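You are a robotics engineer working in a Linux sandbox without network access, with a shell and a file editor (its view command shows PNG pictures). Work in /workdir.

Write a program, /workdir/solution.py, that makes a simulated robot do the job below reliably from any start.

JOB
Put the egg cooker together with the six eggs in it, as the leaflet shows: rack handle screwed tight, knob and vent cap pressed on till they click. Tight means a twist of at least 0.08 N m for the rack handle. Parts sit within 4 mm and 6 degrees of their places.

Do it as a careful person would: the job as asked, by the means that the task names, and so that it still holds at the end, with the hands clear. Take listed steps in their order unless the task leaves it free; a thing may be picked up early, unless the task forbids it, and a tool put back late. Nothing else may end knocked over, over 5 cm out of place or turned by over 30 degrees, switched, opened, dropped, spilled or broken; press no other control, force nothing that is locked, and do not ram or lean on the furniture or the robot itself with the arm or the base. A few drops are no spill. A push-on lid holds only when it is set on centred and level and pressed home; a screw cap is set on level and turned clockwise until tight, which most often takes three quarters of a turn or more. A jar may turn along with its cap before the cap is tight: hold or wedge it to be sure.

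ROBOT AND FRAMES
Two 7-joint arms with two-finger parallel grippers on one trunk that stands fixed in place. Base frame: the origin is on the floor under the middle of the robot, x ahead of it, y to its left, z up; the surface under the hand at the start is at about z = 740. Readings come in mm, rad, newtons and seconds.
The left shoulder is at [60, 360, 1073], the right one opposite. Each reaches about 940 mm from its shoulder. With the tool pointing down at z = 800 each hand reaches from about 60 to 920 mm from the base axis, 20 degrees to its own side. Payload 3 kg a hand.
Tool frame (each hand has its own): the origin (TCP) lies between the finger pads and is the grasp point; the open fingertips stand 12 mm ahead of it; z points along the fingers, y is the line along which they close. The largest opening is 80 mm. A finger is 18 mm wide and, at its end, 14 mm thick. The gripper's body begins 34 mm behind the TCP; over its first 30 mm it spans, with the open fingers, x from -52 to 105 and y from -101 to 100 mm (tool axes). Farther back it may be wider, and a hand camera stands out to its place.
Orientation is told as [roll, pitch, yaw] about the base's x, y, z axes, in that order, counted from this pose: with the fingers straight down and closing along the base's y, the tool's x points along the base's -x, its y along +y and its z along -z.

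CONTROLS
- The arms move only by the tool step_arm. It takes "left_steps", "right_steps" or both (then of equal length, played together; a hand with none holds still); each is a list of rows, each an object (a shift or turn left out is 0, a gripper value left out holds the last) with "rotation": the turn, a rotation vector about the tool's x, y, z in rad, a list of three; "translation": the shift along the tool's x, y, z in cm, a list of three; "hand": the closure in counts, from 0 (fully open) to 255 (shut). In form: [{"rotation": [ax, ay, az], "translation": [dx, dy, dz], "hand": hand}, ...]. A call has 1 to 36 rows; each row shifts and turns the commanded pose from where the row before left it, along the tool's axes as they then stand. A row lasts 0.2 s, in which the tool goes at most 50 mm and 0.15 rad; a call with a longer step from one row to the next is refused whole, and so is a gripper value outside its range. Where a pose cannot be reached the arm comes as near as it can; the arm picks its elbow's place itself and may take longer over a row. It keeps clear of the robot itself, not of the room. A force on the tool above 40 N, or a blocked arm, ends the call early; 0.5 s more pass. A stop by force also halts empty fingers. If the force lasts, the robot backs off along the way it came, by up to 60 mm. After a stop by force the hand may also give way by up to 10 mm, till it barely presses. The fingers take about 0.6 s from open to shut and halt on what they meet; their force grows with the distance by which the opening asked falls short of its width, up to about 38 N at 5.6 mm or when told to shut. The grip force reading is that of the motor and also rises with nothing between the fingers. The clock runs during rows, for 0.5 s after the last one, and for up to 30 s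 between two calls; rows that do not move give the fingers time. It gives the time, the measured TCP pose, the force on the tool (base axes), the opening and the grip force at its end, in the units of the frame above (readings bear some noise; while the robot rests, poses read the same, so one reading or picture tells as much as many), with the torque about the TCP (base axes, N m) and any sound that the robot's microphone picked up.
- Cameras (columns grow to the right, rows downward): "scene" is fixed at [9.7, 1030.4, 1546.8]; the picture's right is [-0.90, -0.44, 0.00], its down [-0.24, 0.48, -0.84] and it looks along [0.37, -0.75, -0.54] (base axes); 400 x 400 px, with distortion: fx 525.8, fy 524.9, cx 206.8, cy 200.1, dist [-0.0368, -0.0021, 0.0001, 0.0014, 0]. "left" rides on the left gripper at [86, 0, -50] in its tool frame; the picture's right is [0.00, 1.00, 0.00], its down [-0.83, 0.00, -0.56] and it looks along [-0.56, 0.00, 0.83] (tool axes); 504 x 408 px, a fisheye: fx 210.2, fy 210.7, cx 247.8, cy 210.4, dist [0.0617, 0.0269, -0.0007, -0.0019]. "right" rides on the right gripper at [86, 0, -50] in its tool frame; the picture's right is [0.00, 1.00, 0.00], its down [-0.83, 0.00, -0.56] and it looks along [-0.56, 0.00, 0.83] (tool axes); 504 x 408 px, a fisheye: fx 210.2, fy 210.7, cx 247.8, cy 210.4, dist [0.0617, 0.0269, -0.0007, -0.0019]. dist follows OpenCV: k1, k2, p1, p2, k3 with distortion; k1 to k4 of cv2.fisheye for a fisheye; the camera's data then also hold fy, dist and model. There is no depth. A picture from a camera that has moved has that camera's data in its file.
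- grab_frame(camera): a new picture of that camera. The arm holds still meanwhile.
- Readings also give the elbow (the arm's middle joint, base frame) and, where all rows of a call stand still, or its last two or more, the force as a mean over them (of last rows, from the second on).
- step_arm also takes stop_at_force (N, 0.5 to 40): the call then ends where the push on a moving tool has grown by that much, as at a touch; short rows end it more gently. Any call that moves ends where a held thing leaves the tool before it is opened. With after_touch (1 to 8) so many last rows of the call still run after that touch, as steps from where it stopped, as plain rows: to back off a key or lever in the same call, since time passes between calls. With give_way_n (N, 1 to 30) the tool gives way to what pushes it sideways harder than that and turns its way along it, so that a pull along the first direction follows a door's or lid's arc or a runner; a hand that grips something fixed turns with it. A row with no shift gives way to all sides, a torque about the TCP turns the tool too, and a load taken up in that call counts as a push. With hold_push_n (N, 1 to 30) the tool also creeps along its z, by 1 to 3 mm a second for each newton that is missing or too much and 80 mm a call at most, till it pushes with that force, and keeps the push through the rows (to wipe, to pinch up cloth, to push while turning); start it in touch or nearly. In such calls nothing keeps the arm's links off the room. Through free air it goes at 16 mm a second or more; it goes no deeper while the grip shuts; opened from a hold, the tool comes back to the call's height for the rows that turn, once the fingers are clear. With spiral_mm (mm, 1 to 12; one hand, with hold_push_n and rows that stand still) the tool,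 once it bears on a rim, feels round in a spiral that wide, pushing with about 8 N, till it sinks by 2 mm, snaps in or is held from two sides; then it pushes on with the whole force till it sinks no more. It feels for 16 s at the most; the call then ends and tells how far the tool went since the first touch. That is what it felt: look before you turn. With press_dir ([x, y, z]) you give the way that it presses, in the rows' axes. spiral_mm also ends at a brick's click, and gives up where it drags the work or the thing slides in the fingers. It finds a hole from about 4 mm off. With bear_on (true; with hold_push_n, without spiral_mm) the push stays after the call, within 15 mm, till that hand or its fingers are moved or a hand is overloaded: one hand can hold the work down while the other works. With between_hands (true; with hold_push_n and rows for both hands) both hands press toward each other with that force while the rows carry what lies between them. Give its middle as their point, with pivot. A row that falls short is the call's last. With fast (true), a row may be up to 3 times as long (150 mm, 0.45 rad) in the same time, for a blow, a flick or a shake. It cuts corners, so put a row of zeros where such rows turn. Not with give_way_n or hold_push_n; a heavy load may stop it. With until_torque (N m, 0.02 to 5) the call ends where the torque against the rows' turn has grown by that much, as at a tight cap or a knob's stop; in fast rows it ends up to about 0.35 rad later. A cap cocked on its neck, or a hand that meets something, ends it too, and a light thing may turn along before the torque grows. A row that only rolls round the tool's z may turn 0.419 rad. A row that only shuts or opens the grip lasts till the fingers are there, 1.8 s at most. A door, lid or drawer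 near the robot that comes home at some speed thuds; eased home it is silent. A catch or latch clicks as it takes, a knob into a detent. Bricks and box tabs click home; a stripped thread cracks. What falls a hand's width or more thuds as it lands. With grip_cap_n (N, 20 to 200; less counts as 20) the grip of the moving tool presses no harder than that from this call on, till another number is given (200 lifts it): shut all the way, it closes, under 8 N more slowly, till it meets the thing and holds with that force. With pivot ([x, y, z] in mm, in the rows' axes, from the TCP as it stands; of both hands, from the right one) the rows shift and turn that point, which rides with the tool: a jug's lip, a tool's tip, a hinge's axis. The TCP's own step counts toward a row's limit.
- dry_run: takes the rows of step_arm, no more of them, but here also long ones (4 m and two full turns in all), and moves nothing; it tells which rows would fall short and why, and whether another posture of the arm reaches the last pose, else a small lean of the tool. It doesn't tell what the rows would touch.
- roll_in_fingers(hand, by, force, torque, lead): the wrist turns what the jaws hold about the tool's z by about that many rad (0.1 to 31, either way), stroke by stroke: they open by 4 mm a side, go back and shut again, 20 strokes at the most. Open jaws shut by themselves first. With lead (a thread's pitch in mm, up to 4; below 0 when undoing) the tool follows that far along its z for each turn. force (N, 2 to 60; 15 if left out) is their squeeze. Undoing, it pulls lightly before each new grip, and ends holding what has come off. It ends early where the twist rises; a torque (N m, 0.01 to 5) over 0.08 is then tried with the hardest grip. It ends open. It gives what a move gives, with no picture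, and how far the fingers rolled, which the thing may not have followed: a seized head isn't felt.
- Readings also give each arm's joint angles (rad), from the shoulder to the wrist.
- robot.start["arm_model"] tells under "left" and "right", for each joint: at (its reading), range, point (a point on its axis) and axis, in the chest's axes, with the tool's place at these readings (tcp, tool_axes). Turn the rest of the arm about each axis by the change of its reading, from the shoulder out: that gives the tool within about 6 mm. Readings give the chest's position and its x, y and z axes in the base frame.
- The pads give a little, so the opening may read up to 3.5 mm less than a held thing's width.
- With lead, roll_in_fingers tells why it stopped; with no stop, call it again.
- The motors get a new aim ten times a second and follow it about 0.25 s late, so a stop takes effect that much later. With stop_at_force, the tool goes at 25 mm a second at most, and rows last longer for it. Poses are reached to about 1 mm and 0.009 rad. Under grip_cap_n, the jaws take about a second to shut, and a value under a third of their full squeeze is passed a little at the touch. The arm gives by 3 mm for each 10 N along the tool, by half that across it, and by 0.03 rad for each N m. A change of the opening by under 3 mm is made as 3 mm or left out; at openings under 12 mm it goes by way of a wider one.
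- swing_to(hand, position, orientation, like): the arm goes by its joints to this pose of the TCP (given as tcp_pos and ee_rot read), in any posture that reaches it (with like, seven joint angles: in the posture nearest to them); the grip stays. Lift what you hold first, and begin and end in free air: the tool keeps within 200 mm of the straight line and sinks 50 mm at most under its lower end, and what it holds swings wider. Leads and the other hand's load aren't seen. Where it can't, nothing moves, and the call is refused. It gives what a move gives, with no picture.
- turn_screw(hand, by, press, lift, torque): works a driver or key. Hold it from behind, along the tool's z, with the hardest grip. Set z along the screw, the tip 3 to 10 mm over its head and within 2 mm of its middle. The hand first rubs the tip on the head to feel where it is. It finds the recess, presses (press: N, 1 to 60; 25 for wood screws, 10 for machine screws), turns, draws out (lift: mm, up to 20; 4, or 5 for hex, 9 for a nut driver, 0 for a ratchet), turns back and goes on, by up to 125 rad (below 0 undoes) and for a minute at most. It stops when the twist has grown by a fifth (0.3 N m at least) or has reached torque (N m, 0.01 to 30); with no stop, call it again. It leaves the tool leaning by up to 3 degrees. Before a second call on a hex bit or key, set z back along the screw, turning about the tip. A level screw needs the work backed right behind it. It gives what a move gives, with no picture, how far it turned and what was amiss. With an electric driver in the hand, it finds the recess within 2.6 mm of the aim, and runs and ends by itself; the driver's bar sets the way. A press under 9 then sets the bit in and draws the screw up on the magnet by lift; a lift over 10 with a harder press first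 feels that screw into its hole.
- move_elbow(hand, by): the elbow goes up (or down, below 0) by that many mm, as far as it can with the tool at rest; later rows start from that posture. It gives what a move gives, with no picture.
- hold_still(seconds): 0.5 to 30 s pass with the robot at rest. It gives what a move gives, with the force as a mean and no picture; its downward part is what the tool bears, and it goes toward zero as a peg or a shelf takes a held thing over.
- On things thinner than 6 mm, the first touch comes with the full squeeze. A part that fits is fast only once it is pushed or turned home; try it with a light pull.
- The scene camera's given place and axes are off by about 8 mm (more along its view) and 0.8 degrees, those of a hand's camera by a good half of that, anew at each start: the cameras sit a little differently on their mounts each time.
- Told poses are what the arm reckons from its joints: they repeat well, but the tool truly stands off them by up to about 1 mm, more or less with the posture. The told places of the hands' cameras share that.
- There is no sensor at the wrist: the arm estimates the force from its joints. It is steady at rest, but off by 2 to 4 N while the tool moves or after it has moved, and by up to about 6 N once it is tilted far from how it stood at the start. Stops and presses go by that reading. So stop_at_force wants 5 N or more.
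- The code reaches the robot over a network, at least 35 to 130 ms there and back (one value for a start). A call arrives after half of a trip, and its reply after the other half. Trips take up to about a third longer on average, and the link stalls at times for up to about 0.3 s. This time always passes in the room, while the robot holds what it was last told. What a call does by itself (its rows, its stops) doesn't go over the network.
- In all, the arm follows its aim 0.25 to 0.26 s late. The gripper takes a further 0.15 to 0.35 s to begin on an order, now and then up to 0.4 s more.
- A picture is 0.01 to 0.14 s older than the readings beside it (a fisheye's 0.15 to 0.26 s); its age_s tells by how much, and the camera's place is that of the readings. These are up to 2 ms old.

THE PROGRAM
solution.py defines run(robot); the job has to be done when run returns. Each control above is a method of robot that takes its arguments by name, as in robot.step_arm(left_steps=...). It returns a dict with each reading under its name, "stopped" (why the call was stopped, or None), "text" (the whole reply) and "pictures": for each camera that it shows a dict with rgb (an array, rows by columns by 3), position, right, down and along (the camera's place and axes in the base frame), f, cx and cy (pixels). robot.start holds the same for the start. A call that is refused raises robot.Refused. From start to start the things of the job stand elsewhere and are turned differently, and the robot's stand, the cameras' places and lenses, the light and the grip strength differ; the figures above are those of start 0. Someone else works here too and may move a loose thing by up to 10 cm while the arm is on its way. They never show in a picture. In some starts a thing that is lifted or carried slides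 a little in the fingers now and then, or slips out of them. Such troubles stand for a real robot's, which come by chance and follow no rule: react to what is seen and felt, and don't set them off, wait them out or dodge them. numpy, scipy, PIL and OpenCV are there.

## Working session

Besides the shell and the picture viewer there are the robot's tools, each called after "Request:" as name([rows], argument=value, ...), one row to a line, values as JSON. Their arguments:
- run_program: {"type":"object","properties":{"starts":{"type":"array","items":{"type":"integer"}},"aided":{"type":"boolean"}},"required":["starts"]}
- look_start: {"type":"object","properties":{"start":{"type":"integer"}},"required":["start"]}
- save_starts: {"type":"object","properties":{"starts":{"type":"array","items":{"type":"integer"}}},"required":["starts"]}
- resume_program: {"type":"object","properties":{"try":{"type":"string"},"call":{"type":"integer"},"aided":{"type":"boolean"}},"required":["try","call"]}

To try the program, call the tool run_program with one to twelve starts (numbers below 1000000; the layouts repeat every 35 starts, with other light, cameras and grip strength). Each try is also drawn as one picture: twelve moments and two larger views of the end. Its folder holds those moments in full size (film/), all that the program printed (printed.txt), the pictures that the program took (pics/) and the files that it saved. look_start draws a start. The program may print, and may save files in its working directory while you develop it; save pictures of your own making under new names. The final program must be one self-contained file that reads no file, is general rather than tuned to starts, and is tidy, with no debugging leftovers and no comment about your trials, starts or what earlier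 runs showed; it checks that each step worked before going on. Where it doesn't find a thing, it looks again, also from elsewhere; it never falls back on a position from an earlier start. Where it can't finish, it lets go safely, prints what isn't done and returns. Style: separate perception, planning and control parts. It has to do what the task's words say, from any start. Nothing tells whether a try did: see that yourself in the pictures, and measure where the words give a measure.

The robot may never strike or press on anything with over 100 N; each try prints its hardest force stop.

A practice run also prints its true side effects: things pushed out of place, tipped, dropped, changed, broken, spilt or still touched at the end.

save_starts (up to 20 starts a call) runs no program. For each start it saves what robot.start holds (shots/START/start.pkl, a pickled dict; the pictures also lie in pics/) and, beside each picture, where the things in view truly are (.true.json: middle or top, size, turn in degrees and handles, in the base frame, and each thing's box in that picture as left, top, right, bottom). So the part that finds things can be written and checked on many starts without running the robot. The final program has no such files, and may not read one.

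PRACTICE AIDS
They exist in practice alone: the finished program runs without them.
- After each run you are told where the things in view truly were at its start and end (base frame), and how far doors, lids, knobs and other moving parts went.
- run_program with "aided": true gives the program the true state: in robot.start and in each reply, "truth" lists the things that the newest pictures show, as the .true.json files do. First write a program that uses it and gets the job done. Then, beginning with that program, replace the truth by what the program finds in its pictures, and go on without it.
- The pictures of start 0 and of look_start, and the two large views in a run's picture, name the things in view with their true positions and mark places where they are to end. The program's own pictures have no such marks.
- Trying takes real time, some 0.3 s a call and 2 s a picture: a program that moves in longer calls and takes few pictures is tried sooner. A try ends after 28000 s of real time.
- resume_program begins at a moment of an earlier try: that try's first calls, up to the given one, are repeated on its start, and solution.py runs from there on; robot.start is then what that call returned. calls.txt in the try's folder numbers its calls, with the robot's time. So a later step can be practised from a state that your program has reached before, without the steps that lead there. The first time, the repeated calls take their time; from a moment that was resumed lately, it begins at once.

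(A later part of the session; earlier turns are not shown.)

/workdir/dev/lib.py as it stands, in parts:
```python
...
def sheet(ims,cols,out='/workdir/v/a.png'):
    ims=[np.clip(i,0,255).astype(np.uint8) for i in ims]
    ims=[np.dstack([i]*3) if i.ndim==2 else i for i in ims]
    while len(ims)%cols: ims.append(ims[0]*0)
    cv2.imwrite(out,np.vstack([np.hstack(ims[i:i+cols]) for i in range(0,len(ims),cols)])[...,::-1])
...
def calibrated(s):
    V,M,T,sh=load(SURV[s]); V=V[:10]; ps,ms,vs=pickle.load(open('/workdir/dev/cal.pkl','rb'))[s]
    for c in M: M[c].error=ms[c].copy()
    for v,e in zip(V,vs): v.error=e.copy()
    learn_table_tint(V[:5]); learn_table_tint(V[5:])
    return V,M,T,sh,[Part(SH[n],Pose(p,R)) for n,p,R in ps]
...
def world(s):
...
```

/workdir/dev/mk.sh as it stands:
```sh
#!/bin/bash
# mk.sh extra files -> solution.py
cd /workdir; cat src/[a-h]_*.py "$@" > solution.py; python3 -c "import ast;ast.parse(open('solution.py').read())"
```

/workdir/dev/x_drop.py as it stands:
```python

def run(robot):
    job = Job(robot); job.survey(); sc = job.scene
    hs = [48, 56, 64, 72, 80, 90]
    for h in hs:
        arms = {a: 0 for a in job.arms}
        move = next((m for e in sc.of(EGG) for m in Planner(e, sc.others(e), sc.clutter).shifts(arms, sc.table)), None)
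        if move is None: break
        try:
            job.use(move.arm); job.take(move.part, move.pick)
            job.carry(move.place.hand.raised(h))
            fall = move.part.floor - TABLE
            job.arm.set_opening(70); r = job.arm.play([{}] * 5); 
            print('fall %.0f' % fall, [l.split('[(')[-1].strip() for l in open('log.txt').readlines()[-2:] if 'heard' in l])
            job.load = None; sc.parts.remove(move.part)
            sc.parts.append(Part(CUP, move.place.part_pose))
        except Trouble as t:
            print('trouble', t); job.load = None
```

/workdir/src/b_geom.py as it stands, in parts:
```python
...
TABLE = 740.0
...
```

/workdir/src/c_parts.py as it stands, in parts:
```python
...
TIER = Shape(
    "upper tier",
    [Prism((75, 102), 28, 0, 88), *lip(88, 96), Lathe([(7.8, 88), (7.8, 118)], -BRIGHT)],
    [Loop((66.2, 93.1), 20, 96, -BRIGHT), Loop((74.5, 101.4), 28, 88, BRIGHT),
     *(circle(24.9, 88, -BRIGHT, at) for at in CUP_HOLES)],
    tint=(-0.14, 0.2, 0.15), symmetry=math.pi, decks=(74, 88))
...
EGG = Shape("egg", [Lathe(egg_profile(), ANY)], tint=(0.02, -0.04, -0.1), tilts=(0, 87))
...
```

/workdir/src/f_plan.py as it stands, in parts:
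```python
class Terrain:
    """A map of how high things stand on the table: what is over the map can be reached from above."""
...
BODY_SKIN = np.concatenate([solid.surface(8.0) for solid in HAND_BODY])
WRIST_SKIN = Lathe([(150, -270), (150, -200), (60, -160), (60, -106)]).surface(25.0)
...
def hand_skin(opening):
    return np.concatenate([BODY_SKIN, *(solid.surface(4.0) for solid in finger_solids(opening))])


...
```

```bash
cd /workdir; cat src/d_see3.py src/d_see4.py; cat dev/dbg.py; cat dev/lib.py
```

```text
def learn_table_tint(views):
    """Takes the commonest yellowish colour of the work area as the table top's."""
    grid = np.mgrid[400:800:8, -450:350:8, TABLE:TABLE + 1].reshape(3, -1).T
    tints = np.concatenate([view.tints(grid[view.sees(grid)]) for view in views])
    mode = np.median(tints[tints[:, 1] < np.median(tints[:, 1])], axis=0)
    for _ in range(10):
        mode = np.average(tints, 0, np.exp(-0.5 * np.sum(((tints - mode) / (0.04, 0.07, 0.3)) ** 2, 1)))
    views[0].mount.table_tint += mode


def likeness(tints, shape, shaded=False):
    """How well colours suit a shape, from 0 to 1; in the hand's shade they are darker and duller."""
    spread = np.array([0.08, 0.1, 0.35]) + 0.3 * np.abs(shape.tint)
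    return np.exp(-0.5 * np.sum(((tints - shape.tint) / (spread * (1.5, 2.5, 4) if shaded else spread)) ** 2, -1))


def colour_of(views, part, others):
    """The part's usual tint in the pictures, taken well inside its outline."""
    skin = part.pose.to_world(part.shape.skin[::1 + len(part.shape.skin) // 300])
    inside = skin + 3 * unit(part.middle - skin)
    tints = np.concatenate([view.tints(inside[view.sees(skin, [part, *others])]) for view in views])
    return np.median(tints, axis=0) if len(tints) else part.shape.tint


def edge_support(views, part, others):
    """How much of the part's edges the pictures show, all round it, from 0 to 1; None if it is hidden."""
    matched, expected = np.zeros(6), np.zeros(6)
    for match in (EdgeMatch(view, part, others, 2.5) for view in views if view.faces(part)):
        if match.count:
            sector = (np.arctan2(match.slope[:, 1], match.slope[:, 0]) * 3 / math.pi % 6).astype(int) % 6
            tolerance = np.maximum(1.5, 1.2 * np.linalg.norm(match.slope, axis=1))
            matched += np.bincount(sector, match.weights(tolerance), 6)
            expected += np.bincount(sector, match.share, 6)
    if expected.sum() < 4:
        return None
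    return np.average(np.sqrt(matched / (expected + 1e-6)), weights=np.minimum(expected, 2)) ** 2


def exposure(views, part, others):
    """The largest share of the part's edges that one of the pictures can show."""
    edges = [part.pose.to_world(part.shape.edges(part.pose.to_local(view.camera.p))[0]) for view in views]
    return max((view.sees(points, [part, *others]).mean() for view, points in zip(views, edges) if len(points)),
               default=0)


def support(views, part, others, shaded=False):
    """How well edges and colours bear out that the part is at its pose, from 0 to 1; None if it is hidden."""
    edges = edge_support(views, part, others)
    if edges is None:
        return None
    colour = likeness(colour_of(views, part, others), part.shape, shaded) ** 0.5
    return edges * colour * (roundness(views, part, others) if part.shape is EGG and not shaded else 1)


def roundness(views, egg, others):
    """Whether the egg's place is shaded like a ball lit from above, from 0 to 1."""
    points = egg.pose.to_world(EGG.skin)
    normals = unit((EGG.skin - EGG.middle) * (1, 1, 0.57)) @ egg.pose.R.T
    scores = []
    for view in views:
        seen = view.sees(points, others) & (np.sum(normals * unit(view.camera.p - points), 1) > 0.35)
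        if seen.sum() > 30:
            terms = np.column_stack([normals[seen], np.ones(seen.sum())])
            brightness = view.tints(points[seen])[:, 2]
            light = np.linalg.lstsq(terms, brightness, rcond=None)[0]
            scores.append(np.clip(light[2] / (0.15 + 3 * np.std(brightness - terms @ light)), 0, 1))
    return np.median(scores) if scores else 0.5


def snap(views, part, others, reach, axes=np.eye(3)[:2]):
    """Shifts the part, by up to reach along two axes, to where its edges fit the pictures best."""
    steps = np.mgrid[-12:13, -12:13].reshape(2, -1).T / 12
    steps = steps[np.linalg.norm(steps, axis=1) <= 1]
    matches = [EdgeMatch(view, part, others, 1) for view in views if view.faces(part)]
    votes = sum(match.votes(reach * steps @ axes) for match in matches if match.count)
    votes = votes * (1 - 0.1 * np.sum(steps ** 2, 1)) - 1e-6 * np.sum(steps ** 2, 1)
    part.pose = part.pose.shifted(reach * steps[np.argmax(votes)] @ axes)


class TopView:
    """Pictures laid over each other as if seen from straight above, for finding parts on the table."""

    def __init__(self, views, low, high, cell, blur=1.0):
        self.views, self.cell, self.blur = views, cell, blur
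        self.xy = np.dstack(np.mgrid[low[0]:high[0]:cell, low[1]:high[1]:cell])
        self._levels, self._edge_maps = {}, {}

    def level(self, z):
        """Each view's weight and tints for the cells of a level plane."""
        if z not in self._levels:
            points = np.dstack([self.xy, np.full(self.xy.shape[:2], TABLE + z)])
            weights, tints = [], []
            for view in self.views:
                clear = cv2.erode(view.sample(view.project(points), view.clear), np.ones((5, 5)))
                weights.append((clear > 0.99) * unit(view.camera.p - points)[..., 2].astype(np.float32) ** 8)
                tints.append(view.tints(points))
            self._levels[z] = np.array(weights) / (np.sum(weights, 0) + 0.01), np.array(tints)
        return self._levels[z]

    def edge_maps(self, z, cue):
        """Two maps of the edges at a height: their direction, or its double if the cue has no sign."""
        if (z, *cue) not in self._edge_maps:
            total = 0
            to_logs = np.array([[2, -1, -1], [-1, -1, 2], [3, 3, 3]], np.float32) / 3
            for weight, tints in zip(*self.level(z)):
                logs = cv2.GaussianBlur(tints @ to_logs, (0, 0), self.blur)
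                dx, dy = np.gradient(logs @ cue.astype(np.float32) if cue.any() else logs, axis=(0, 1))
                if cue.any():
                    maps = -np.array([dx, dy]) / (np.hypot(dx, dy) + 0.04 / self.blur)
                else:
                    xx, xy, yy = (np.sum(a * b, -1) for a, b in ((dx, dx), (dx, dy), (dy, dy)))
                    maps = np.array([xx - yy, 2 * xy]) / (xx + yy + (0.04 / self.blur) ** 2)
                total = total + weight * maps
            self._edge_maps[(z, *cue)] = total
        return self._edge_maps[(z, *cue)]

    def _gather(self, image, offsets, factors):
        """For each cell, the sum of the image's values at the offsets from it, times the factors."""
        cells = np.round(offsets[:, :2] / self.cell).astype(int)
        size = np.abs(cells).max()
        kernel = np.zeros((2 * size + 1,) * 2, np.float32)
        np.add.at(kernel, tuple((cells + size).T), factors)
        return cv2.filter2D(image, -1, kernel, borderType=cv2.BORDER_CONSTANT)

    def places(self, shape, tilt, count, others=(), floor=0):
        """The likeliest poses for a shape that rests at that tilt and height, clear of the others."""
        rest = shape.resting(tilt).raised(floor)
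        points, _, normals, cues = shape.edges(rest.to_local(UP * 3000))
        points, normals = rest.to_world(points), normals @ rest.R.T
        skin = rest.to_world(shape.skin)

        def in_sight(places):
            above = places[:, None] + UP * np.arange(3.0, 2 * shape.reach, 3)[:, None]
            return shape.distance(rest.to_local(above)).min(1) > -0.6

        kept = in_sight(points)
        points, normals, cues = points[kept], unit(normals[kept] * (1, 1, 0)), cues[kept]
        if shape is EGG:  # its top is brighter than its flank, which shows even where its outline doesn't
            points = np.concatenate([points, points * (0.7, 0.7, 1) + 17 * UP])
            normals, cues = np.tile(normals, (2, 1)), np.concatenate([cues, cues + BRIGHT])
        skin = skin[skin[:, 2] < points[:, 2].max() + 20]
        skin = skin[::1 + len(skin) // 400]
        skin = skin[in_sight(skin)]
        step = 10
        groups = np.column_stack([np.round(points[:, 2] / step) * step, cues])
        weights, tints = self.level(round(np.median(skin[:, 2]) / step) * step)
        colour = np.sum(weights * likeness(tints, shape), 0).astype(np.float32)
        sweep = shape.symmetry or (2 * math.pi if math.sin(tilt) > 0.1 else 0)
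        yaws = np.linspace(0, sweep, 1 + round(sweep * shape.reach / (2.5 * self.cell * self.blur)), endpoint=False)
        scores = []
        for yaw in yaws:
            R = about_z(yaw)
            angles = np.arctan2(normals[:, 1], normals[:, 0]) + yaw
            edges = 0
            for group in np.unique(groups, axis=0):
                mine = (groups == group).all(1)
                angle = angles[mine] * (1 if group[1:].any() else 2)
                for image, factors in zip(self.edge_maps(group[0], group[1:]), (np.cos(angle), np.sin(angle))):
                    edges = edges + self._gather(image, points[mine] @ R.T, factors / len(points))
            scores.append(np.maximum(edges, 0) * self._gather(colour, skin @ R.T, 1 / len(skin)))
        score, yaw = np.max(scores, 0), yaws[np.argmax(scores, 0)]
        middles = np.dstack([self.xy, np.full(score.shape, TABLE + rest.to_world(shape.middle)[2])])
        peaks = (score == ndimage.maximum_filter(score, round(24 / self.cell))) & (score > 0.01)
        for other in others:
            peaks[peaks] = other.distance(middles[peaks]) > 1
        order = np.argsort(-score[peaks])[:count]
        return [Pose.flat(*xy, TABLE, angle) @ rest for xy, angle in zip(self.xy[peaks][order], yaw[peaks][order])]


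def sliding(shape, slack, rise=0):
    """The doubt of a part that may be shifted and turned on what it rests on."""
    return doubt([slack, slack, rise], [0, 0, slack / shape.reach])


def on_table(shape, slack):
    """The doubt of a part on the table; an egg may stand a little higher, in its tray."""
    return sliding(shape, slack, 2.5 if shape is EGG else 0)


def rocking(lever, angle, slack):
    """The doubt of a round part that may lean in its seat, about a point that is lever mm under its middle."""
    matrix = doubt(slack, (angle, angle, 0))
    matrix[1, 3], matrix[0, 4] = -lever * angle, lever * angle
    return matrix


def search(top, shape, others, count=1, floor=0, fallen=False):
    """Finds of a shape at a height over the table, clear of the others, as (support, part)."""
    finds = []
    for tilt in shape.all_tilts if fallen else shape.tilts:
        for pose in top.places(shape, tilt, count + 3, others, floor):
            part = Part(shape, pose)
            views = sorted((view for view in top.views if view.sees(part.middle[None])[0]),
                           key=lambda view: -unit(view.camera.p - part.middle)[2])[:5]
            snap(views, part, others, 4 * top.cell)
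            fit(views, [part], [on_table(shape, 2 * top.cell)], others, (3, 2, 2))
            score = support(views, part, others) or 0
            if fallen and score > 0.1:  # it may lean on something
                leaning = Part(shape, part.pose)
                fit(views, [leaning], [doubt(4, 8 / shape.reach)], others, (4, 3, 2))
                finds.append((0.8 * (support(views, leaning, others) or 0), leaning))
            finds.append((score * (1 if tilt in shape.tilts else 0.9), part))
    return finds


def best_finds(finds, others):
    """The best supported of the finds that overlap neither each other nor the other parts, the best first."""
    best = []
    for score, part in sorted(finds, key=lambda find: -find[0]):
        if all(other.distance(part.middle[None])[0] > 1 for other in [*others, *(p for _, p in best)]):
            best.append((score, part))
    return best


def map_table(views, parts, cells):
    """Which cells of the table's plane belong to the table, and which of them hold some other, low thing."""
    points = np.column_stack([cells.reshape(-1, 2), np.full(cells.size // 2, TABLE + 8)])
    bare, cluttered = np.zeros(len(points)), np.zeros(len(points))
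    for view in views:
        weight = unit(view.camera.p - points)[:, 2] ** 8
        near = np.flatnonzero(weight > 0.02)
        near = near[view.sees(points[near], parts)]
        tints = view.tints(points[near])
        wooden = np.sum((tints[:, :2] / (0.11, 0.17)) ** 2, 1) < 1
        lit = tints[:, 2] > -1.1
        bare[near] += weight[near] * (wooden & lit)
        cluttered[near] += weight[near] * (~wooden & lit)
    bare, cluttered = (a.reshape(cells.shape[:2]) for a in (bare > cluttered, cluttered > 2 * bare))
    labels, _ = ndimage.label(ndimage.binary_opening(bare, np.ones((3, 3))))
    largest = np.argwhere(labels == 1 + np.argmax(np.bincount(labels.ravel())[1:]))
    table = cv2.fillConvexPoly(np.zeros(bare.shape, np.uint8), cv2.convexHull(largest[:, ::-1].astype(np.int32)), 1) > 0
    return table, ndimage.binary_opening(cluttered & ndimage.binary_erosion(table, iterations=5), np.ones((4, 4)))


COUNTS = {RACK: 1, BASE: 1, TIER: 1, LID: 1, CUP: 4, BEAKER: 1, HANDLE: 1, KNOB: 1, CAP: 1, EGG: 6}
WORK_AREA = (180, -600), (1000, 560)
SURE, LIKELY = 0.42, 0.25  # support from which a find is believed: at once, and after a closer look


class Scene:
    """What is known to be on the table."""

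    def __init__(self):
        self.parts = []
        self.table = self.clutter = None

    def of(self, shape):
        return [part for part in self.parts if part.shape is shape]

    def loose(self):
        """The parts that still lie about."""
        return [part for part in self.parts if part.shape in COUNTS and part.shape is not BASE and not part.on]

    def others(self, *parts):
        return [other for other in self.parts if other not in parts]

    def missing(self):
        return [shape for shape, count in COUNTS.items() if len(self.of(shape)) < count]

    def move(self, part, pose):
        """Notes a part's new pose; what it carries goes along."""
        for rider in self.parts:
            if rider.on is part:
                self.move(rider, pose @ part.pose.inverse() @ rider.pose)
        part.pose = pose

    def calibrate(self, views):
        """Learns the cameras' colours and mounts from the large parts, wherever they stand."""
        for mount in {id(view.mount): view.mount for view in views}.values():
            learn_table_tint([view for view in views if view.mount is mount])
        top, parts = TopView(views, *WORK_AREA, 5), []
        for shape in (RACK, BASE, TIER, LID, CUP):
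            parts += [Part(shape, pose) for pose in top.places(shape, 0, COUNTS[shape], parts)]
        fit(views, parts, [on_table(part.shape, 8) for part in parts], spans=(10, 8, 6, 4, 3, 2), calibrate=True)
        self.parts = [part for part in parts if (support(views, part, parts) or 0) > 0.3]

    def refine(self, views):
        """Fits all parts and the cameras' mounts together; the pads tie each camera to its fingers."""
        fit(views + [view.of_hand() for view in views], self.parts + [Part(PADS, Pose())],
            [on_table(part.shape, 2) for part in self.parts] + [doubt(0, 0)], spans=(4, 3, 2, 2), calibrate=True)
        for egg in self.of(EGG):
            egg.pose = egg.pose.raised(max(0, TABLE - egg.floor))
< truncated lines 285-291 >
...in finds[:2]])  #DEV
        self.parts += [part for _, part in finds[:1]]

    def complete(self, views, needed, fallen=False):
        """Adds missing parts whose support is as needed; returns places that deserve a closer look."""
        top, hints = TopView(views, *WORK_AREA, 2.5), []
        for shape in self.missing():
            wanted = COUNTS[shape] - len(self.of(shape))
            finds = search(top, shape, self.parts, wanted, fallen=fallen)
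            if fallen:
                finds += self._finds_on_parts(views, shape)
            for score, part in best_finds(finds, self.parts)[:wanted]:
                log('find', shape.name, round(score, 2), part.middle.round(1), round(part.pose.tilt, 2))  #DEV
                if score > needed:
                    self.parts.append(part)
                elif score > 0.1:
                    hints.append(part.middle)
        return hints

    def _finds_on_parts(self, views, shape):
        """Finds of a shape that lies on one of the large parts."""
        for carrier in self.parts:
            if carrier.shape.decks and any(view.sees(carrier.middle[None])[0] for view in views):
                top = TopView(views, carrier.pose.p[:2] - 170, carrier.pose.p[:2] + 170, 2.5)
                for deck in carrier.shape.decks:
                    for score, part in search(top, shape, self.parts, 0, carrier.pose.p[2] + deck - TABLE, True):
                        if carrier.distance(np.array([[*part.middle[:2], carrier.pose.p[2] + 8]]))[0] < 0:
                            yield score, part

    def _match(self, views, part, guess, doubts, reach, axes=np.eye(3)[:2]):
        """The support for the part's best pose near a guess in close pictures, and that pose."""
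        found, others = Part(part.shape, guess), self.others(part)
        if reach:
            snap(views, found, others, reach, axes)
        fit(views, [found], [doubts], others, (4, 3, 2))
        return support(views, found, others, shaded=True) or 0, found.pose

    def locate(self, views, part, doubts, reach=10):
        """Corrects a part's pose from close pictures; tells whether they show it there, or None if it is hidden."""
        score, pose = self._match(views, part, part.pose, doubts, reach)
        log('  locate', part.shape.name, round(score, 2), (pose.to_world(part.shape.middle) - part.middle).round(1), np.degrees(turn_vector(pose.R @ part.pose.R.T)).round(1))  #DEV
        if score < (0.28 if part.shape.reach > 30 else 0.42):
            return False if exposure(views, part, self.others(part)) > 0.3 else None
        self.move(part, pose)
        return True

    def tell_standing_from_lying(self, views, part):
        """Gives a part that may rest either way the other pose, if close pictures bear that out better."""
        shape = part.shape
        other_tilts = [tilt for tilt in shape.tilts if len(shape.tilts) > 1 and abs(tilt - part.pose.tilt) > 1.0]
        guesses = [Pose.flat(*part.middle[:2], part.floor, yaw) @ shape.resting(tilt)
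                   for tilt in other_tilts for yaw in np.radians(range(0, 360, 45) if tilt else [0])]
        scores, poses = zip(*(self._match(views, part, guess, doubt((3, 3, 0.3), (0, 0, 0.3)), 10)
                              for guess in [part.pose, *guesses]))
        if max(scores) > max(scores[0] + 0.15, 0.55):
            log('  OTHER WAY', np.round(scores, 2))  #DEV
            part.pose = poses[np.argmax(scores)]

    def locate_held(self, view, part):
        """Corrects the pose of a part in the fingers; the more it would have slid, the clearer that has to show."""
        axes, finds = view.hand.R, [(0.3, part.pose)]
        for reach, shift, angle, handicap in ((0, 1.3, 0.012, 0), (8, 3, 0.012, 0.08), (12, 4, (0.05, 0.2, 0.05), 0.18)):
            score, pose = self._match([view], part, part.pose, doubt((shift, 1, shift), angle, axes), reach, axes.T[::2])
            finds.append((score - handicap, pose))
        was = Part(part.shape, part.pose)  #DEV
        part.pose = max(finds, key=lambda find: find[0])[1]
        log('  held', part.shape.name, np.round([f[0] for f in finds[1:]], 2), ((part.middle - was.middle) @ axes).round(1), (np.degrees(turn_vector(part.pose.R @ was.pose.R.T)) @ axes).round(1))  #DEV

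    def lean_across(self, view, egg, goal):
        """What a picture can tell of an egg's lean in its hole: its turn about the level line of sight."""
        toward = unit((view.camera.p - egg.middle) * (1, 1, 0))
        score, pose = self._match([view], egg, goal, rocking(EGG_ROCKS, 0.15, 0.5), 0)
        log('  lean', round(score, 2), round(np.degrees(turn_vector(swing_between(UP, pose.axis)) @ toward), 1))  #DEV
        return turn_vector(swing_between(UP, pose.axis)) @ toward * toward

    def review(self, views):
        """Forgets loose parts that new pictures no longer show at their places."""
        self.follow_cooker(views)
        for part in self.loose():
            above = [view for view in views
                     if unit(view.camera.p - part.middle)[2] > 0.8 and view.sees(part.middle[None])[0]]
            if above and self.locate(above, part, sliding(part.shape, 2), 6) is False:
                self.parts.remove(part)

    def stack(self):
        """The cooker's large parts as far as it is built, from the base up."""
        return sorted((part for part in self.parts if part.shape.decks and (part.on or part.shape is BASE)),
                      key=lambda part: part.pose.p[2])

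    def follow_cooker(self, views):
        """Measures the cooker anew, and searches for it by its uppermost large part if it has been shifted."""
        base, top = self.stack()[0], self.stack()[-1]
        if self.locate(views, top, sliding(top.shape, 3)) is False:
            area = TopView(views, top.pose.p[:2] - 260, top.pose.p[:2] + 260, 5)
            finds = search(area, top.shape, self.loose(), floor=top.pose.p[2] - TABLE)
            for score, find in best_finds(finds, self.loose())[:1]:
                if score > SURE:
                    self.move(base, top.shape.alike_near(find.pose, top.pose) @ top.pose.inverse() @ base.pose)
        if top.shape is RACK:
            self.locate(views, base, sliding(BASE, 3), 6)
            self.locate(views, top, sliding(RACK, 3), 6)

import pickle as _pk, time as _tm
class Spy:
    """Logs each call and keeps each picture."""
    def __init__(s,robot):
        s._r=robot; s.start=robot.start; s.Refused=robot.Refused; s.f=open('log.txt','w'); s.n=0; s.shots=[]; s.last=dict(robot.start); s.tag=''
    def log(s,*a): print(*a,file=s.f,flush=True)
    def __getattr__(s,name):
        def f(**k):
            s.n+=1
            try: r=getattr(s._r,name)(**k)
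            except Exception as e:
                s.log('#%d'%s.n,name,'EXC',e); raise
            if name=='grab_frame':
                c=k['camera']; p=dict(r['pictures'][c]); p.update(cam=c,tag=s.tag,call=s.n,truth=r.get('truth'),t=s.last['time_s'])
                if c!='scene': p.update(tcp=s.last[c+'_tcp_pos'],ee=s.last[c+'_ee_rot'],width=s.last[c+'_width'],joints=s.last[c+'_joint angles'])
                s.shots.append(p); s.log('#%d'%s.n,'shot',len(s.shots)-1,c,s.tag)
            elif name=='dry_run': s.log('#%d'%s.n,'dry',r['text'])
            else:
                s.last=r; h=k.get('hand') or ('left' if 'left_steps' in k else 'right' if 'right_steps' in k else getattr(s,'h','left')); s.h=h
                o={a:b for a,b in k.items() if not a.endswith('_steps') and a!='hand'}
                ex=[(a,b) for a,b in r.items() if a not in ('text','truth','pictures','stopped','time_s','arm_model') and not a.startswith(('left_','right_','chest')) and 'joints allow' not in a and not a.startswith('stopped in')]
                s.log('#%d'%s.n,name[:4],h[0],len(k.get(h+'_steps',[])),o or '','t%.1f'%r['time_s'],r[h+'_tcp_pos'],[round(float(np.degrees(a)),1) for a in r[h+'_ee_rot']],'F',r[h+'_ft_force'],'w',r[h+'_width'],'g',r[h+'_gripper_force'],(r['stopped'] or '').replace('; the commanded pose now lies on the row\'s line, as far along as the tool got','').replace('the force on the tool changed by as much as was asked','touch'),ex or '')
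            return r
        return f
    def save(s): _pk.dump(s.shots,open('shots.pkl','wb'))

_SPY=None; _LOCS=[]
_vi=View.__init__
def _vinit(s,*a):
    _vi(s,*a); s.idx=len(_SPY.shots)-1
View.__init__=_vinit
_loc=Scene.locate
def _locate(s,views,part,*a,**k):
    _LOCS.append(dict(views=[(v.idx,v.mount.error.copy(),v.mount.table_tint.copy()) for v in views],parts=[(p.shape.name,p.pose.p,p.pose.R) for p in s.parts],i=s.parts.index(part),a=a,k=k))
    return _loc(s,views,part,*a,**k)
Scene.locate=_locate
def log(*a):
    if _SPY: _SPY.log('>',*a)
_run=run
def run(robot):
    global _SPY
    np.set_printoptions(precision=2,suppress=True,linewidth=200,legacy='1.25')
    _SPY=Spy(robot)
    try: _run(_SPY)
    except Exception:
        import traceback; _SPY.log(traceback.format_exc()); print(traceback.format_exc()[-300:])
    finally: _SPY.save(); _pk.dump(_LOCS,open('locs.pkl','wb'))
import glob,pickle,sys,time,os
for f in sorted(glob.glob('/workdir/src/[a-h]*_*.py')): exec(compile(open(f).read(),f,'exec'))
np.set_printoptions(precision=2,suppress=True,linewidth=170)
log=lambda *a:None
SURV={int(d.split('start')[1]):d for d in glob.glob('/workdir/runs/009_*')+glob.glob('/workdir/runs/010_*')}
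SURV.update({int(d.split('start')[1]):d for d in glob.glob('/workdir/runs/013_*')+glob.glob('/workdir/runs/014_*') if int(d.split('start')[1]) not in SURV})
def load(d):
    sh=pickle.load(open(d+'/shots.pkl','rb')); M={'left':Mount(),'right':Mount()}
    V=[View(p,Pose(p['tcp'],Rotation.from_euler('xyz',p['ee']).as_matrix()@FINGERS_DOWN),p['width'],M[p['cam']]) for p in sh]
    T={}
    for p in sh:
        for t in p.get('truth') or []: T[(t['name'],tuple(t['centre']))]=t
    return V,M,list(T.values()),sh
def sheet(ims,cols,out='/workdir/v/a.png'):
    ims=[np.clip(i,0,255).astype(np.uint8) for i in ims]
    ims=[np.dstack([i]*3) if i.ndim==2 else i for i in ims]
    while len(ims)%cols: ims.append(ims[0]*0)
    cv2.imwrite(out,np.vstack([np.hstack(ims[i:i+cols]) for i in range(0,len(ims),cols)])[...,::-1])
def resting(shape,tilt):
    R=turn([0,tilt,0]); pts=(shape.skin-shape.middle)@R.T
    return Pose(-R@shape.middle-UP*pts[:,2].min(),R)
def true_parts(T):
    P=[]
    for t in T:
        n=t['name']; x,y,z=t['centre']; yaw=np.radians(t['yaw']+90)
        S={'egg cooker base':BASE,'egg rack':RACK,'upper tier':TIER,'cooker lid':LID,'poaching cup':CUP,'water beaker':BEAKER,'fresh egg':EGG,'rack handle':HANDLE}.get(n)
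        if S is None or t['tilt']>5: continue
        p=Pose.flat(x,y,t['foot_top_z'][0],yaw)
        if S is BASE: p=p@Pose([32.5,0,0])
        P.append(Part(S,p))
    return P
SH={s.name:s for s in (BASE,RACK,TIER,LID,CUP,KNOB,CAP,BEAKER,EGG,HANDLE,LEAFLET)}
def calibrated(s):
    V,M,T,sh=load(SURV[s]); V=V[:10]; ps,ms,vs=pickle.load(open('/workdir/dev/cal.pkl','rb'))[s]
    for c in M: M[c].error=ms[c].copy()
    for v,e in zip(V,vs): v.error=e.copy()
    learn_table_tint(V[:5]); learn_table_tint(V[5:])
    return V,M,T,sh,[Part(SH[n],Pose(p,R)) for n,p,R in ps]
class A: 
    def __init__(s,side,st): s.side=side; s.kinematics=Kinematics(side,st)
def world(s):
    V,M,T,sh,P=calibrated(s); st=pickle.load(open(f'/workdir/shots/{s}/start.pkl','rb')); arms={A('left',st):0,A('right',st):0}
    f='/workdir/dev/clut%d.pkl'%s
    if not os.path.exists(f):
        cells=np.dstack(np.mgrid[0:800:2,0:1000:2])*1.5+Terrain.CORNER; pickle.dump(map_table(V,P,cells),open(f,'wb'))
    bare,cl=(np.kron(m,np.ones((2,2),bool)) for m in pickle.load(open(f,'rb')))
    by=lambda S:[p for p in P if p.shape is S]; B=by(BASE)[0].pose
    steps=[(by(KNOB)[0],[*SHAFT,29]),(by(BEAKER)[0],[*WELL,14]),(by(RACK)[0],[0,0,40]),(by(HANDLE)[0],[0,0,90])]
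    steps+=[(e,[*h,45.5]) for e,h in zip(by(EGG),EGG_HOLES)]+[(by(TIER)[0],[0,0,47.6])]+[(c,[*h,122.6]) for c,h in zip(by(CUP),CUP_HOLES)]+[(by(LID)[0],[0,0,135.6]),(by(CAP)[0],[0,0,206])]
    return P,bare,cl,arms,[(p,B@Pose(g)) for p,g in steps]
lean=lambda st:np.degrees(np.arccos(-st.hand.axis[2]))
def brief(r): return 'NONE' if r is None else '%s c%.0f/%.0f l%.0f/%.0f'%(r[1].side[0],r[2].clearance,r[3].clearance,lean(r[2]),lean(r[3]))
def locs(d):
    """Recorded locate calls of a run: (views, part, others, record, shot)."""
    V,M,T,sh=load(d); out=[]
    for L in pickle.load(open(d+'/locs.pkl','rb')):
        vs=[]
        for i,e,t in L['views']:
            v=V[i]; v.mount=Mount(); v.mount.error=e; v.mount.table_tint=t; v.clear=v._clear_pixels(); vs.append(v)
        P=[Part(SH[n],Pose(p,R)) for n,p,R in L['parts']]; p=P[L['i']]
        out.append((vs,p,[q for q in P if q is not p],L,sh[L['views'][-1][0]]))
    return out
def draw(v,parts,others=(),half=70,k=3,centre=None,gain=True):
    c=v.project(parts[0].middle if centre is None else centre); M=np.float32([[k,0,k*(half-c[0])],[0,k,k*(half-c[1])]])
    im=cv2.warpAffine(v.image,M,(2*half*k,2*half*k),flags=cv2.INTER_CUBIC)
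    if gain: im=255*(im.clip(0)/max(np.percentile(im,97),40))**0.8
    im=np.ascontiguousarray(im.clip(0,255).astype(np.uint8))
    for p in parts:
        m=EdgeMatch(v,p,others,2)
        if m.count:
            for q,w,s in zip(m.pixels,m.weights(1.5),m.share): cv2.circle(im,tuple(np.round((q-c+half)*k).astype(int)),1,(0,255,0) if w>0.4*s else (255,0,0),-1)
    return im
def recal(d):
    """New mounts for an old run."""
    f=d+'/mounts.pkl'
    if not os.path.exists(f):
        V,M,T,sh=load(d); V=V[:10]; s=int(d.split('start')[1]); ps,ms,vs=pickle.load(open('/workdir/dev/cal.pkl','rb'))[s]
        for c in M: M[c].error=ms[c].copy()
        sc=Scene(); sc.parts=[Part(SH[n],Pose(p,R)) for n,p,R in ps]; sc.refine(V); sc.refine(V); pickle.dump({c:m.error for c,m in M.items()},open(f,'wb'))
    return pickle.load(open(f,'rb'))
def relocs(d):
    m=recal(d); out=locs(d); sh=pickle.load(open(d+'/shots.pkl','rb'))
    for vs,p,o,L,_ in out:
        for v,(i,e,t) in zip(vs,L['views']): v.mount.error=m[sh[i]['cam']].copy(); v.old=e
    return out
def state(run,shot):
    """The scene as the program believed it at the first locate at or after a shot."""
    d='/workdir/runs/'+run.replace('_','_start'); s=int(run.split('_')[1])
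    L=next(L for L in pickle.load(open(d+'/locs.pkl','rb')) if L['views'][-1][0]>=shot)
    P,bare,cl,arms,steps=world(s); sc=Scene(); sc.parts=[Part(SH[n],Pose(p,R)) for n,p,R in L['parts']]; sc.table=bare; sc.clutter=cl
    seats=leaflet_steps(); seats[0].part=sc.of(BASE)[0]
    for x in seats[1:]:
        for p in sc.of(x.shape):
            if x.on.part and np.linalg.norm(p.pose.p-x.goal.p)<7 and not p.on: x.part=p; p.on=x.on.part; break
    return sc,seats,arms
def br(m): return 'NONE' if m is None else '%s %s c%.1f/%.1f l%.0f/%.0f'%(m.part.shape.name,m.arm.side[0],m.pick.clearance,m.place.clearance,lean(m.pick),lean(m.place))
```

```bash
cd /workdir; sed -i 's/hs = \[48, 56, 64, 72, 80, 90\]/hs = [22, 28, 33, 37, 41, 45]/' dev/x_drop.py; dev/mk.sh dev/x_drop.py dev/dbg.py; ls runs | tail -5; cat runs/017_*/printed.txt | head -40
```

```text
016_start4
016_start7
016_start8
017_start12
017_start4
fall 49 ["'heard', 'crash')]"]
fall 58 ["'heard', 'crash')]"]
fall 67 ["'heard', 'crash')]"]
fall 73 ["'heard', 'crash')]"]
fall 82 ["'heard', 'crash')]"]
fall 90 ["'heard', 'crash')]"]
fall 48 ["'heard', 'crash')]"]
fall 56 ["'heard', 'crash')]"]
fall 64 ["'heard', 'crash')]"]
fall 74 ["'heard', 'crash')]"]
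fall 81 ["'heard', 'crash')]"]
fall 90 ["'heard', 'crash')]"]
```

Request:
run_program(starts=[4,12], aided=true)

```text
start 4: the program ran to its end; ended at 191 s after 88 calls; force stops 0; side effects: ec egg0 broken; ec egg1 broken; ec egg4 broken; picture: runs/018_start4/film.png
truly, at the start (base frame, mm): egg cooker base middle [481.0, -42.0, 768.0], turned -87.0 degrees; egg rack middle [449.0, 189.0, 765.0], turned -82.0 degrees; fresh egg middle [403.0, -291.0, 772.0], turned -95.0 degrees; fresh egg middle [475.0, -298.0, 772.0], turned -95.0 degrees; fresh egg middle [397.0, -353.0, 772.0], turned -95.0 degrees; fresh egg middle [469.0, -360.0, 772.0], turned -95.0 degrees; fresh egg middle [391.0, -415.0, 772.0], turned -95.0 degrees; fresh egg middle [463.0, -422.0, 772.0], turned -95.0 degrees; upper tier middle [700.0, 205.0, 799.0], turned 81.0 degrees; poaching cup middle [649.0, 24.0, 756.0], turned -103.0 degrees; poaching cup middle [659.0, -56.0, 756.0], turned -87.0 degrees; poaching cup middle [663.0, -135.0, 756.0], turned -91.0 degrees; poaching cup middle [746.0, -144.0, 756.0], turned -32.0 degrees; cooker lid middle [668.0, -345.0, 778.0], turned -83.0 degrees; water beaker middle [763.0, 57.0, 773.0], turned 2.0 degrees; rack handle middle [441.0, -207.0, 752.0], turned -19.0 degrees
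truly, at the end (base frame, mm): egg cooker base middle [481.0, -42.0, 768.0], turned -87.0 degrees; egg rack middle [449.0, 189.0, 765.0], turned -82.0 degrees; fresh egg middle [5596.0, -18351.0, -60000.0], turned -125.0 degrees; fresh egg middle [5596.0, -19351.0, -60000.0], turned -95.0 degrees; fresh egg middle [551.0, 285.0, 768.0], turned -35.0 degrees; fresh egg middle [534.0, -227.0, 768.0], turned -96.0 degrees; fresh egg middle [5595.0, -22351.0, -60000.0], turned -95.0 degrees; fresh egg middle [520.0, -450.0, 768.0], turned -66.0 degrees; upper tier middle [700.0, 205.0, 799.0], turned 81.0 degrees; poaching cup middle [649.0, 24.0, 756.0], turned -103.0 degrees; poaching cup middle [659.0, -56.0, 756.0], turned -87.0 degrees; poaching cup middle [663.0, -135.0, 756.0], turned -91.0 degrees; poaching cup middle [746.0, -144.0, 756.0], turned -32.0 degrees; cooker lid middle [668.0, -345.0, 778.0], turned -83.0 degrees; water beaker middle [763.0, 57.0, 773.0], turned 2.0 degrees; steam vent cap middle [557.0, 113.0, 747.0], turned 54.0 degrees
fall 22 []
fall 30 []
fall 33 []
fall 37 ["'heard', 'crash')]"]
fall 40 ["'heard', 'crash')]"]
fall 45 ["'heard', 'crash')]"]

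start 12: the program ran to its end; ended at 182 s after 83 calls; force stops 0; side effects: ec egg1 broken; ec egg2 broken; ec egg4 broken; picture: runs/018_start12/film.png
truly, at the start (base frame, mm): egg cooker base middle [498.0, 40.0, 768.0], turned -90.0 degrees; egg rack middle [482.0, 299.0, 765.0], turned -93.0 degrees; fresh egg middle [413.0, -166.0, 772.0], turned -84.0 degrees; fresh egg middle [666.0, -71.0, 768.0], turned 26.0 degrees; fresh egg middle [420.0, -228.0, 772.0], turned -84.0 degrees; fresh egg middle [491.0, -221.0, 772.0], turned -84.0 degrees; fresh egg middle [426.0, -290.0, 772.0], turned -84.0 degrees; fresh egg middle [497.0, -282.0, 772.0], turned -84.0 degrees; upper tier middle [657.0, 280.0, 799.0], turned -92.0 degrees; poaching cup middle [667.0, 130.0, 756.0], turned -90.0 degrees; poaching cup middle [768.0, -102.0, 756.0], turned 180.0 degrees; poaching cup middle [673.0, 14.0, 756.0], turned 165.0 degrees; poaching cup middle [786.0, -5.0, 756.0], turned 27.0 degrees; cooker lid middle [672.0, -244.0, 778.0], turned -9.0 degrees; water beaker middle [589.0, -99.0, 773.0], turned -177.0 degrees; rack handle middle [407.0, -95.0, 762.0], turned -90.0 degrees
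truly, at the end (base frame, mm): egg cooker base middle [498.0, 40.0, 768.0], turned -90.0 degrees; egg rack middle [482.0, 299.0, 765.0], turned -93.0 degrees; fresh egg middle [656.0, -435.0, 768.0], turned -145.0 degrees; fresh egg middle [5596.0, -19251.0, -60000.0], turned 26.0 degrees; fresh egg middle [5596.0, -20251.0, -60000.0], turned -115.0 degrees; fresh egg middle [385.0, 196.0, 768.0], turned -84.0 degrees; fresh egg middle [5595.0, -22251.0, -60000.0], turned 6.0 degrees; fresh egg middle [521.0, -346.0, 768.0], turned 7.0 degrees; upper tier middle [657.0, 280.0, 799.0], turned -92.0 degrees; poaching cup middle [667.0, 130.0, 756.0], turned -90.0 degrees; poaching cup middle [768.0, -102.0, 756.0], turned 180.0 degrees; poaching cup middle [673.0, 14.0, 756.0], turned 165.0 degrees; poaching cup middle [786.0, -5.0, 756.0], turned 27.0 degrees; cooker lid middle [672.0, -244.0, 778.0], turned -9.0 degrees; water beaker middle [594.0, -95.0, 773.0], turned -174.0 degrees; rack handle middle [407.0, -95.0, 762.0], turned -90.0 degrees
fall 24 []
fall 27 []
fall 34 []
fall 38 ["'heard', 'crash')]"]
fall 42 ["'heard', 'crash')]"]
fall 46 ["'heard', 'crash')]"]
```

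```bash
cd /workdir; cp -r src /tmp/src_018; cat dev/ed.py; cat dev/t3.py; python3 - <<'E'
exec(open('/workdir/dev/lib.py').read())
print(len(BODY_SKIN),len(hand_skin(42)),len(WRIST_SKIN),len(TIER.skin),len(EGG.skin))
for s in (0,4,7,16,21,22):
    P,bare,cl,arms,steps=world(s)
    ij=np.argwhere(bare)*1.5+Terrain.CORNER; print(s,ij.min(0),ij.max(0), cl.sum()*2.25)
E
```

```text
def sub(f,a,b):
    f='/workdir/src/'+f; s=open(f).read(); assert s.count(a)==1,(f,a[:80],s.count(a)); open(f,'w').write(s.replace(a,b))
def cut(f,a,z,b):
    """Replaces from a up to (not including) z."""
    f='/workdir/src/'+f; s=open(f).read(); assert s.count(a)==1,(f,a[:80],s.count(a)); i=s.index(a); j=s.index(z,i+1) if z else len(s); open(f,'w').write(s[:i]+b+s[j:])
exec(open('/workdir/dev/lib.py').read())
def br(m): return 'NONE' if m is None else '%s c%.1f/%.1f l%.0f/%.0f'%(m.arm.side[0],m.pick.clearance,m.place.clearance,lean(m.pick),lean(m.place))
for s in eval(sys.argv[1]):
    P,bare,cl,arms,steps=world(s); sc=Scene(); sc.parts=P; sc.table=bare; sc.clutter=cl; t0=time.time(); o=[]
    seats=leaflet_steps(); seats[0].part=sc.of(BASE)[0]; st=Strategy(sc,seats); last=None; tm=0
    while not all(x.part for x in seats):
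        t1=time.time(); m=st.next_move({a:1.0*(a is last) for a in arms}); tm=max(tm,time.time()-t1)
        if m is None: o.append('STUCK at '+next(x for x in seats if not x.part).shape.name); break
        last=m.arm
        if m.seat:
            if m.clearance<3: o.append('['+m.part.shape.name[-6:]+' '+br(m)+']')
            m.part.pose=m.seat.goal; m.seat.part=m.part; m.part.on=m.seat.on.part
        else:
            o.append('%s%s %s %s->%s;'%(m.part.shape.name[-6:],'E' if m.pick.grip.by_ends else '',br(m),m.part.middle[:2].round(),m.place.part_pose.to_world(m.part.shape.middle).round())); m.part.pose=m.place.part_pose
    print(s,'%.0fs max %.0fs'%(time.time()-t0,tm),' '.join(o),flush=True)
1658 2414 516 4192 489
0 [ 294. -750.] [1144.5  325.5] 147024.0
4 [ 342. -750.] [1138.5  328.5] 146322.0
7 [ 387. -750.] [1129.5  424.5] 175734.0
16 [ 294. -750.] [1027.5  277.5] 109818.0
21 [ 240. -750.] [973.5 424.5] 182898.0
22 [ 441. -750.] [1144.5  325.5] 113013.0
```

```bash
cd /workdir; python3 - <<'E'
exec(open('/workdir/dev/lib.py').read())
ims=[]
for s in (0,4,7,16,21,22,23,18):
    P,bare,cl,arms,steps=world(s)
    T=Terrain(P)
    im=np.zeros(bare.shape+(3,),np.uint8); im[bare]=(150,120,70); im[cl]=(60,60,200); h=T.heights>TABLE; im[h]=np.clip((T.heights[h]-TABLE)*1.3+90,0,255)[:,None]
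    im=np.ascontiguousarray(im[::-1,::-1][::2,::2]); cv2.putText(im,str(s),(5,20),0,0.7,(255,255,255),2); ims.append(im)
sheet(ims,4)
E
```

```text
(no output)
```

View /workdir/v/a.png

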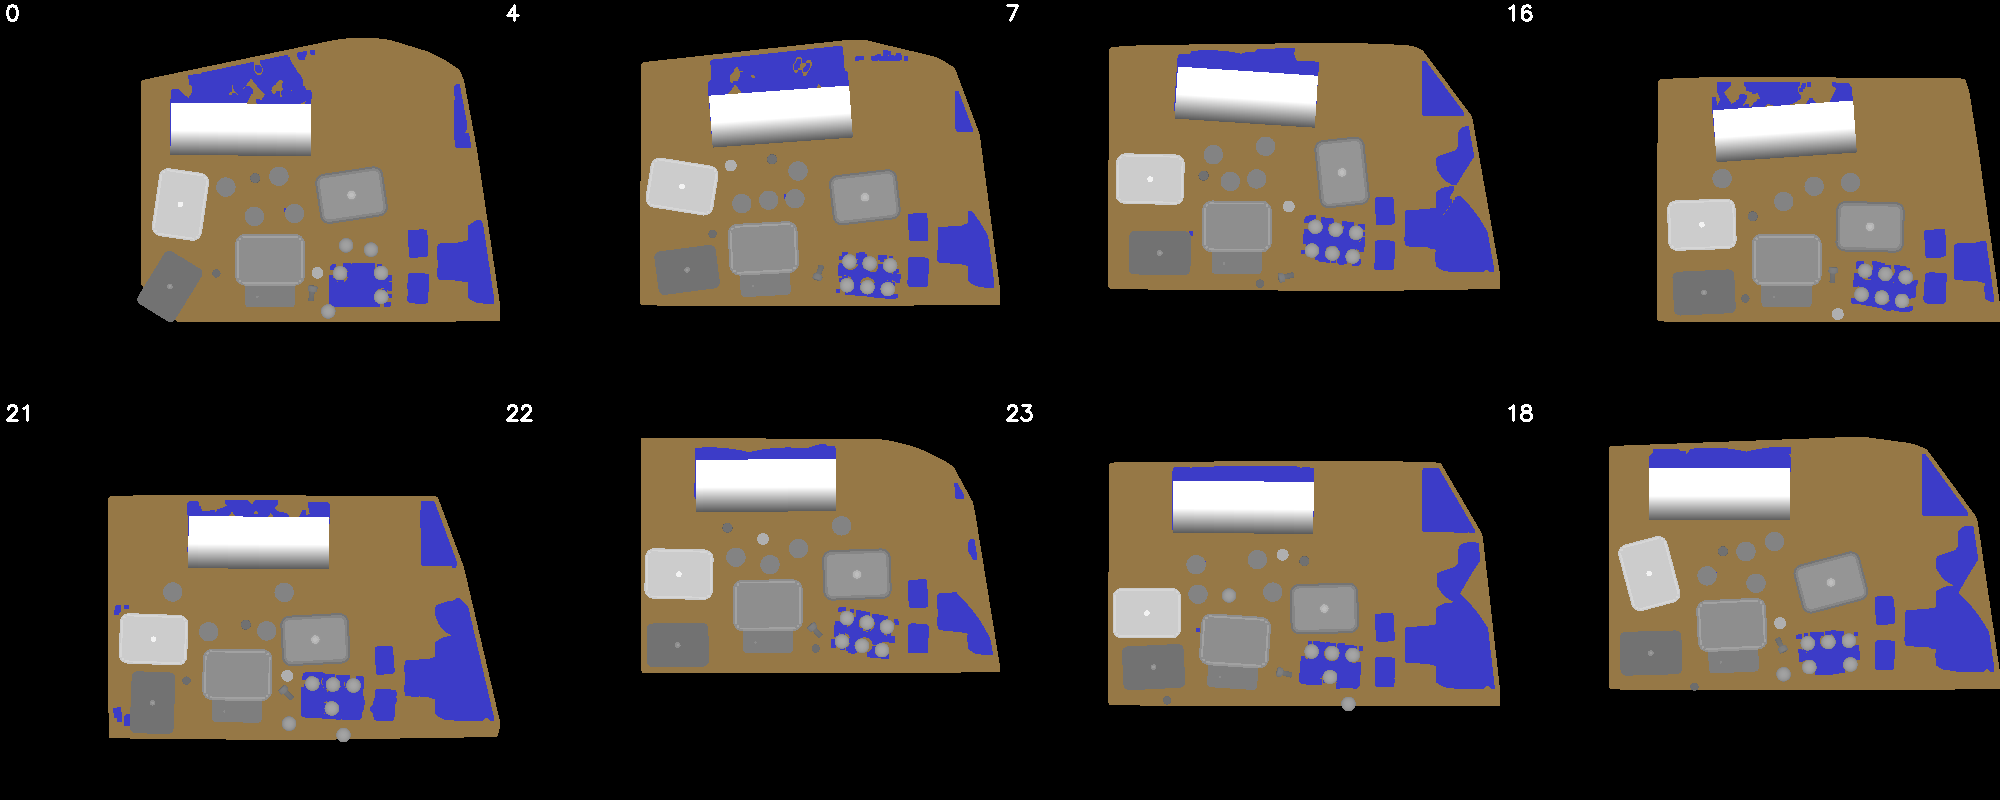

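View /workdir/start0/pics/000_right.png

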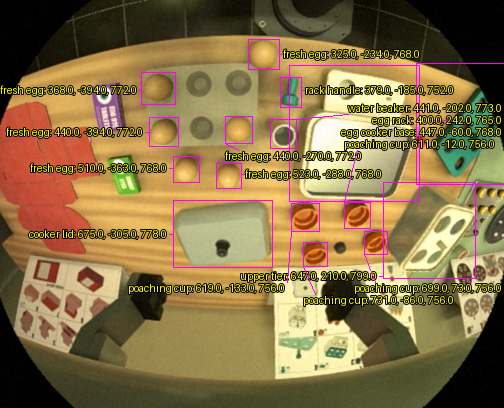

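```bash
cd /workdir; python3 - <<'E'
exec(open('/workdir/dev/lib.py').read())
ims=[]
for s in (7,21):
    V,M,T,sh,P=calibrated(s)
    ims+=[V[5].image,V[6].image]
sheet(ims,2,'/workdir/v/b.png')
E
```

```text
(no output)
```

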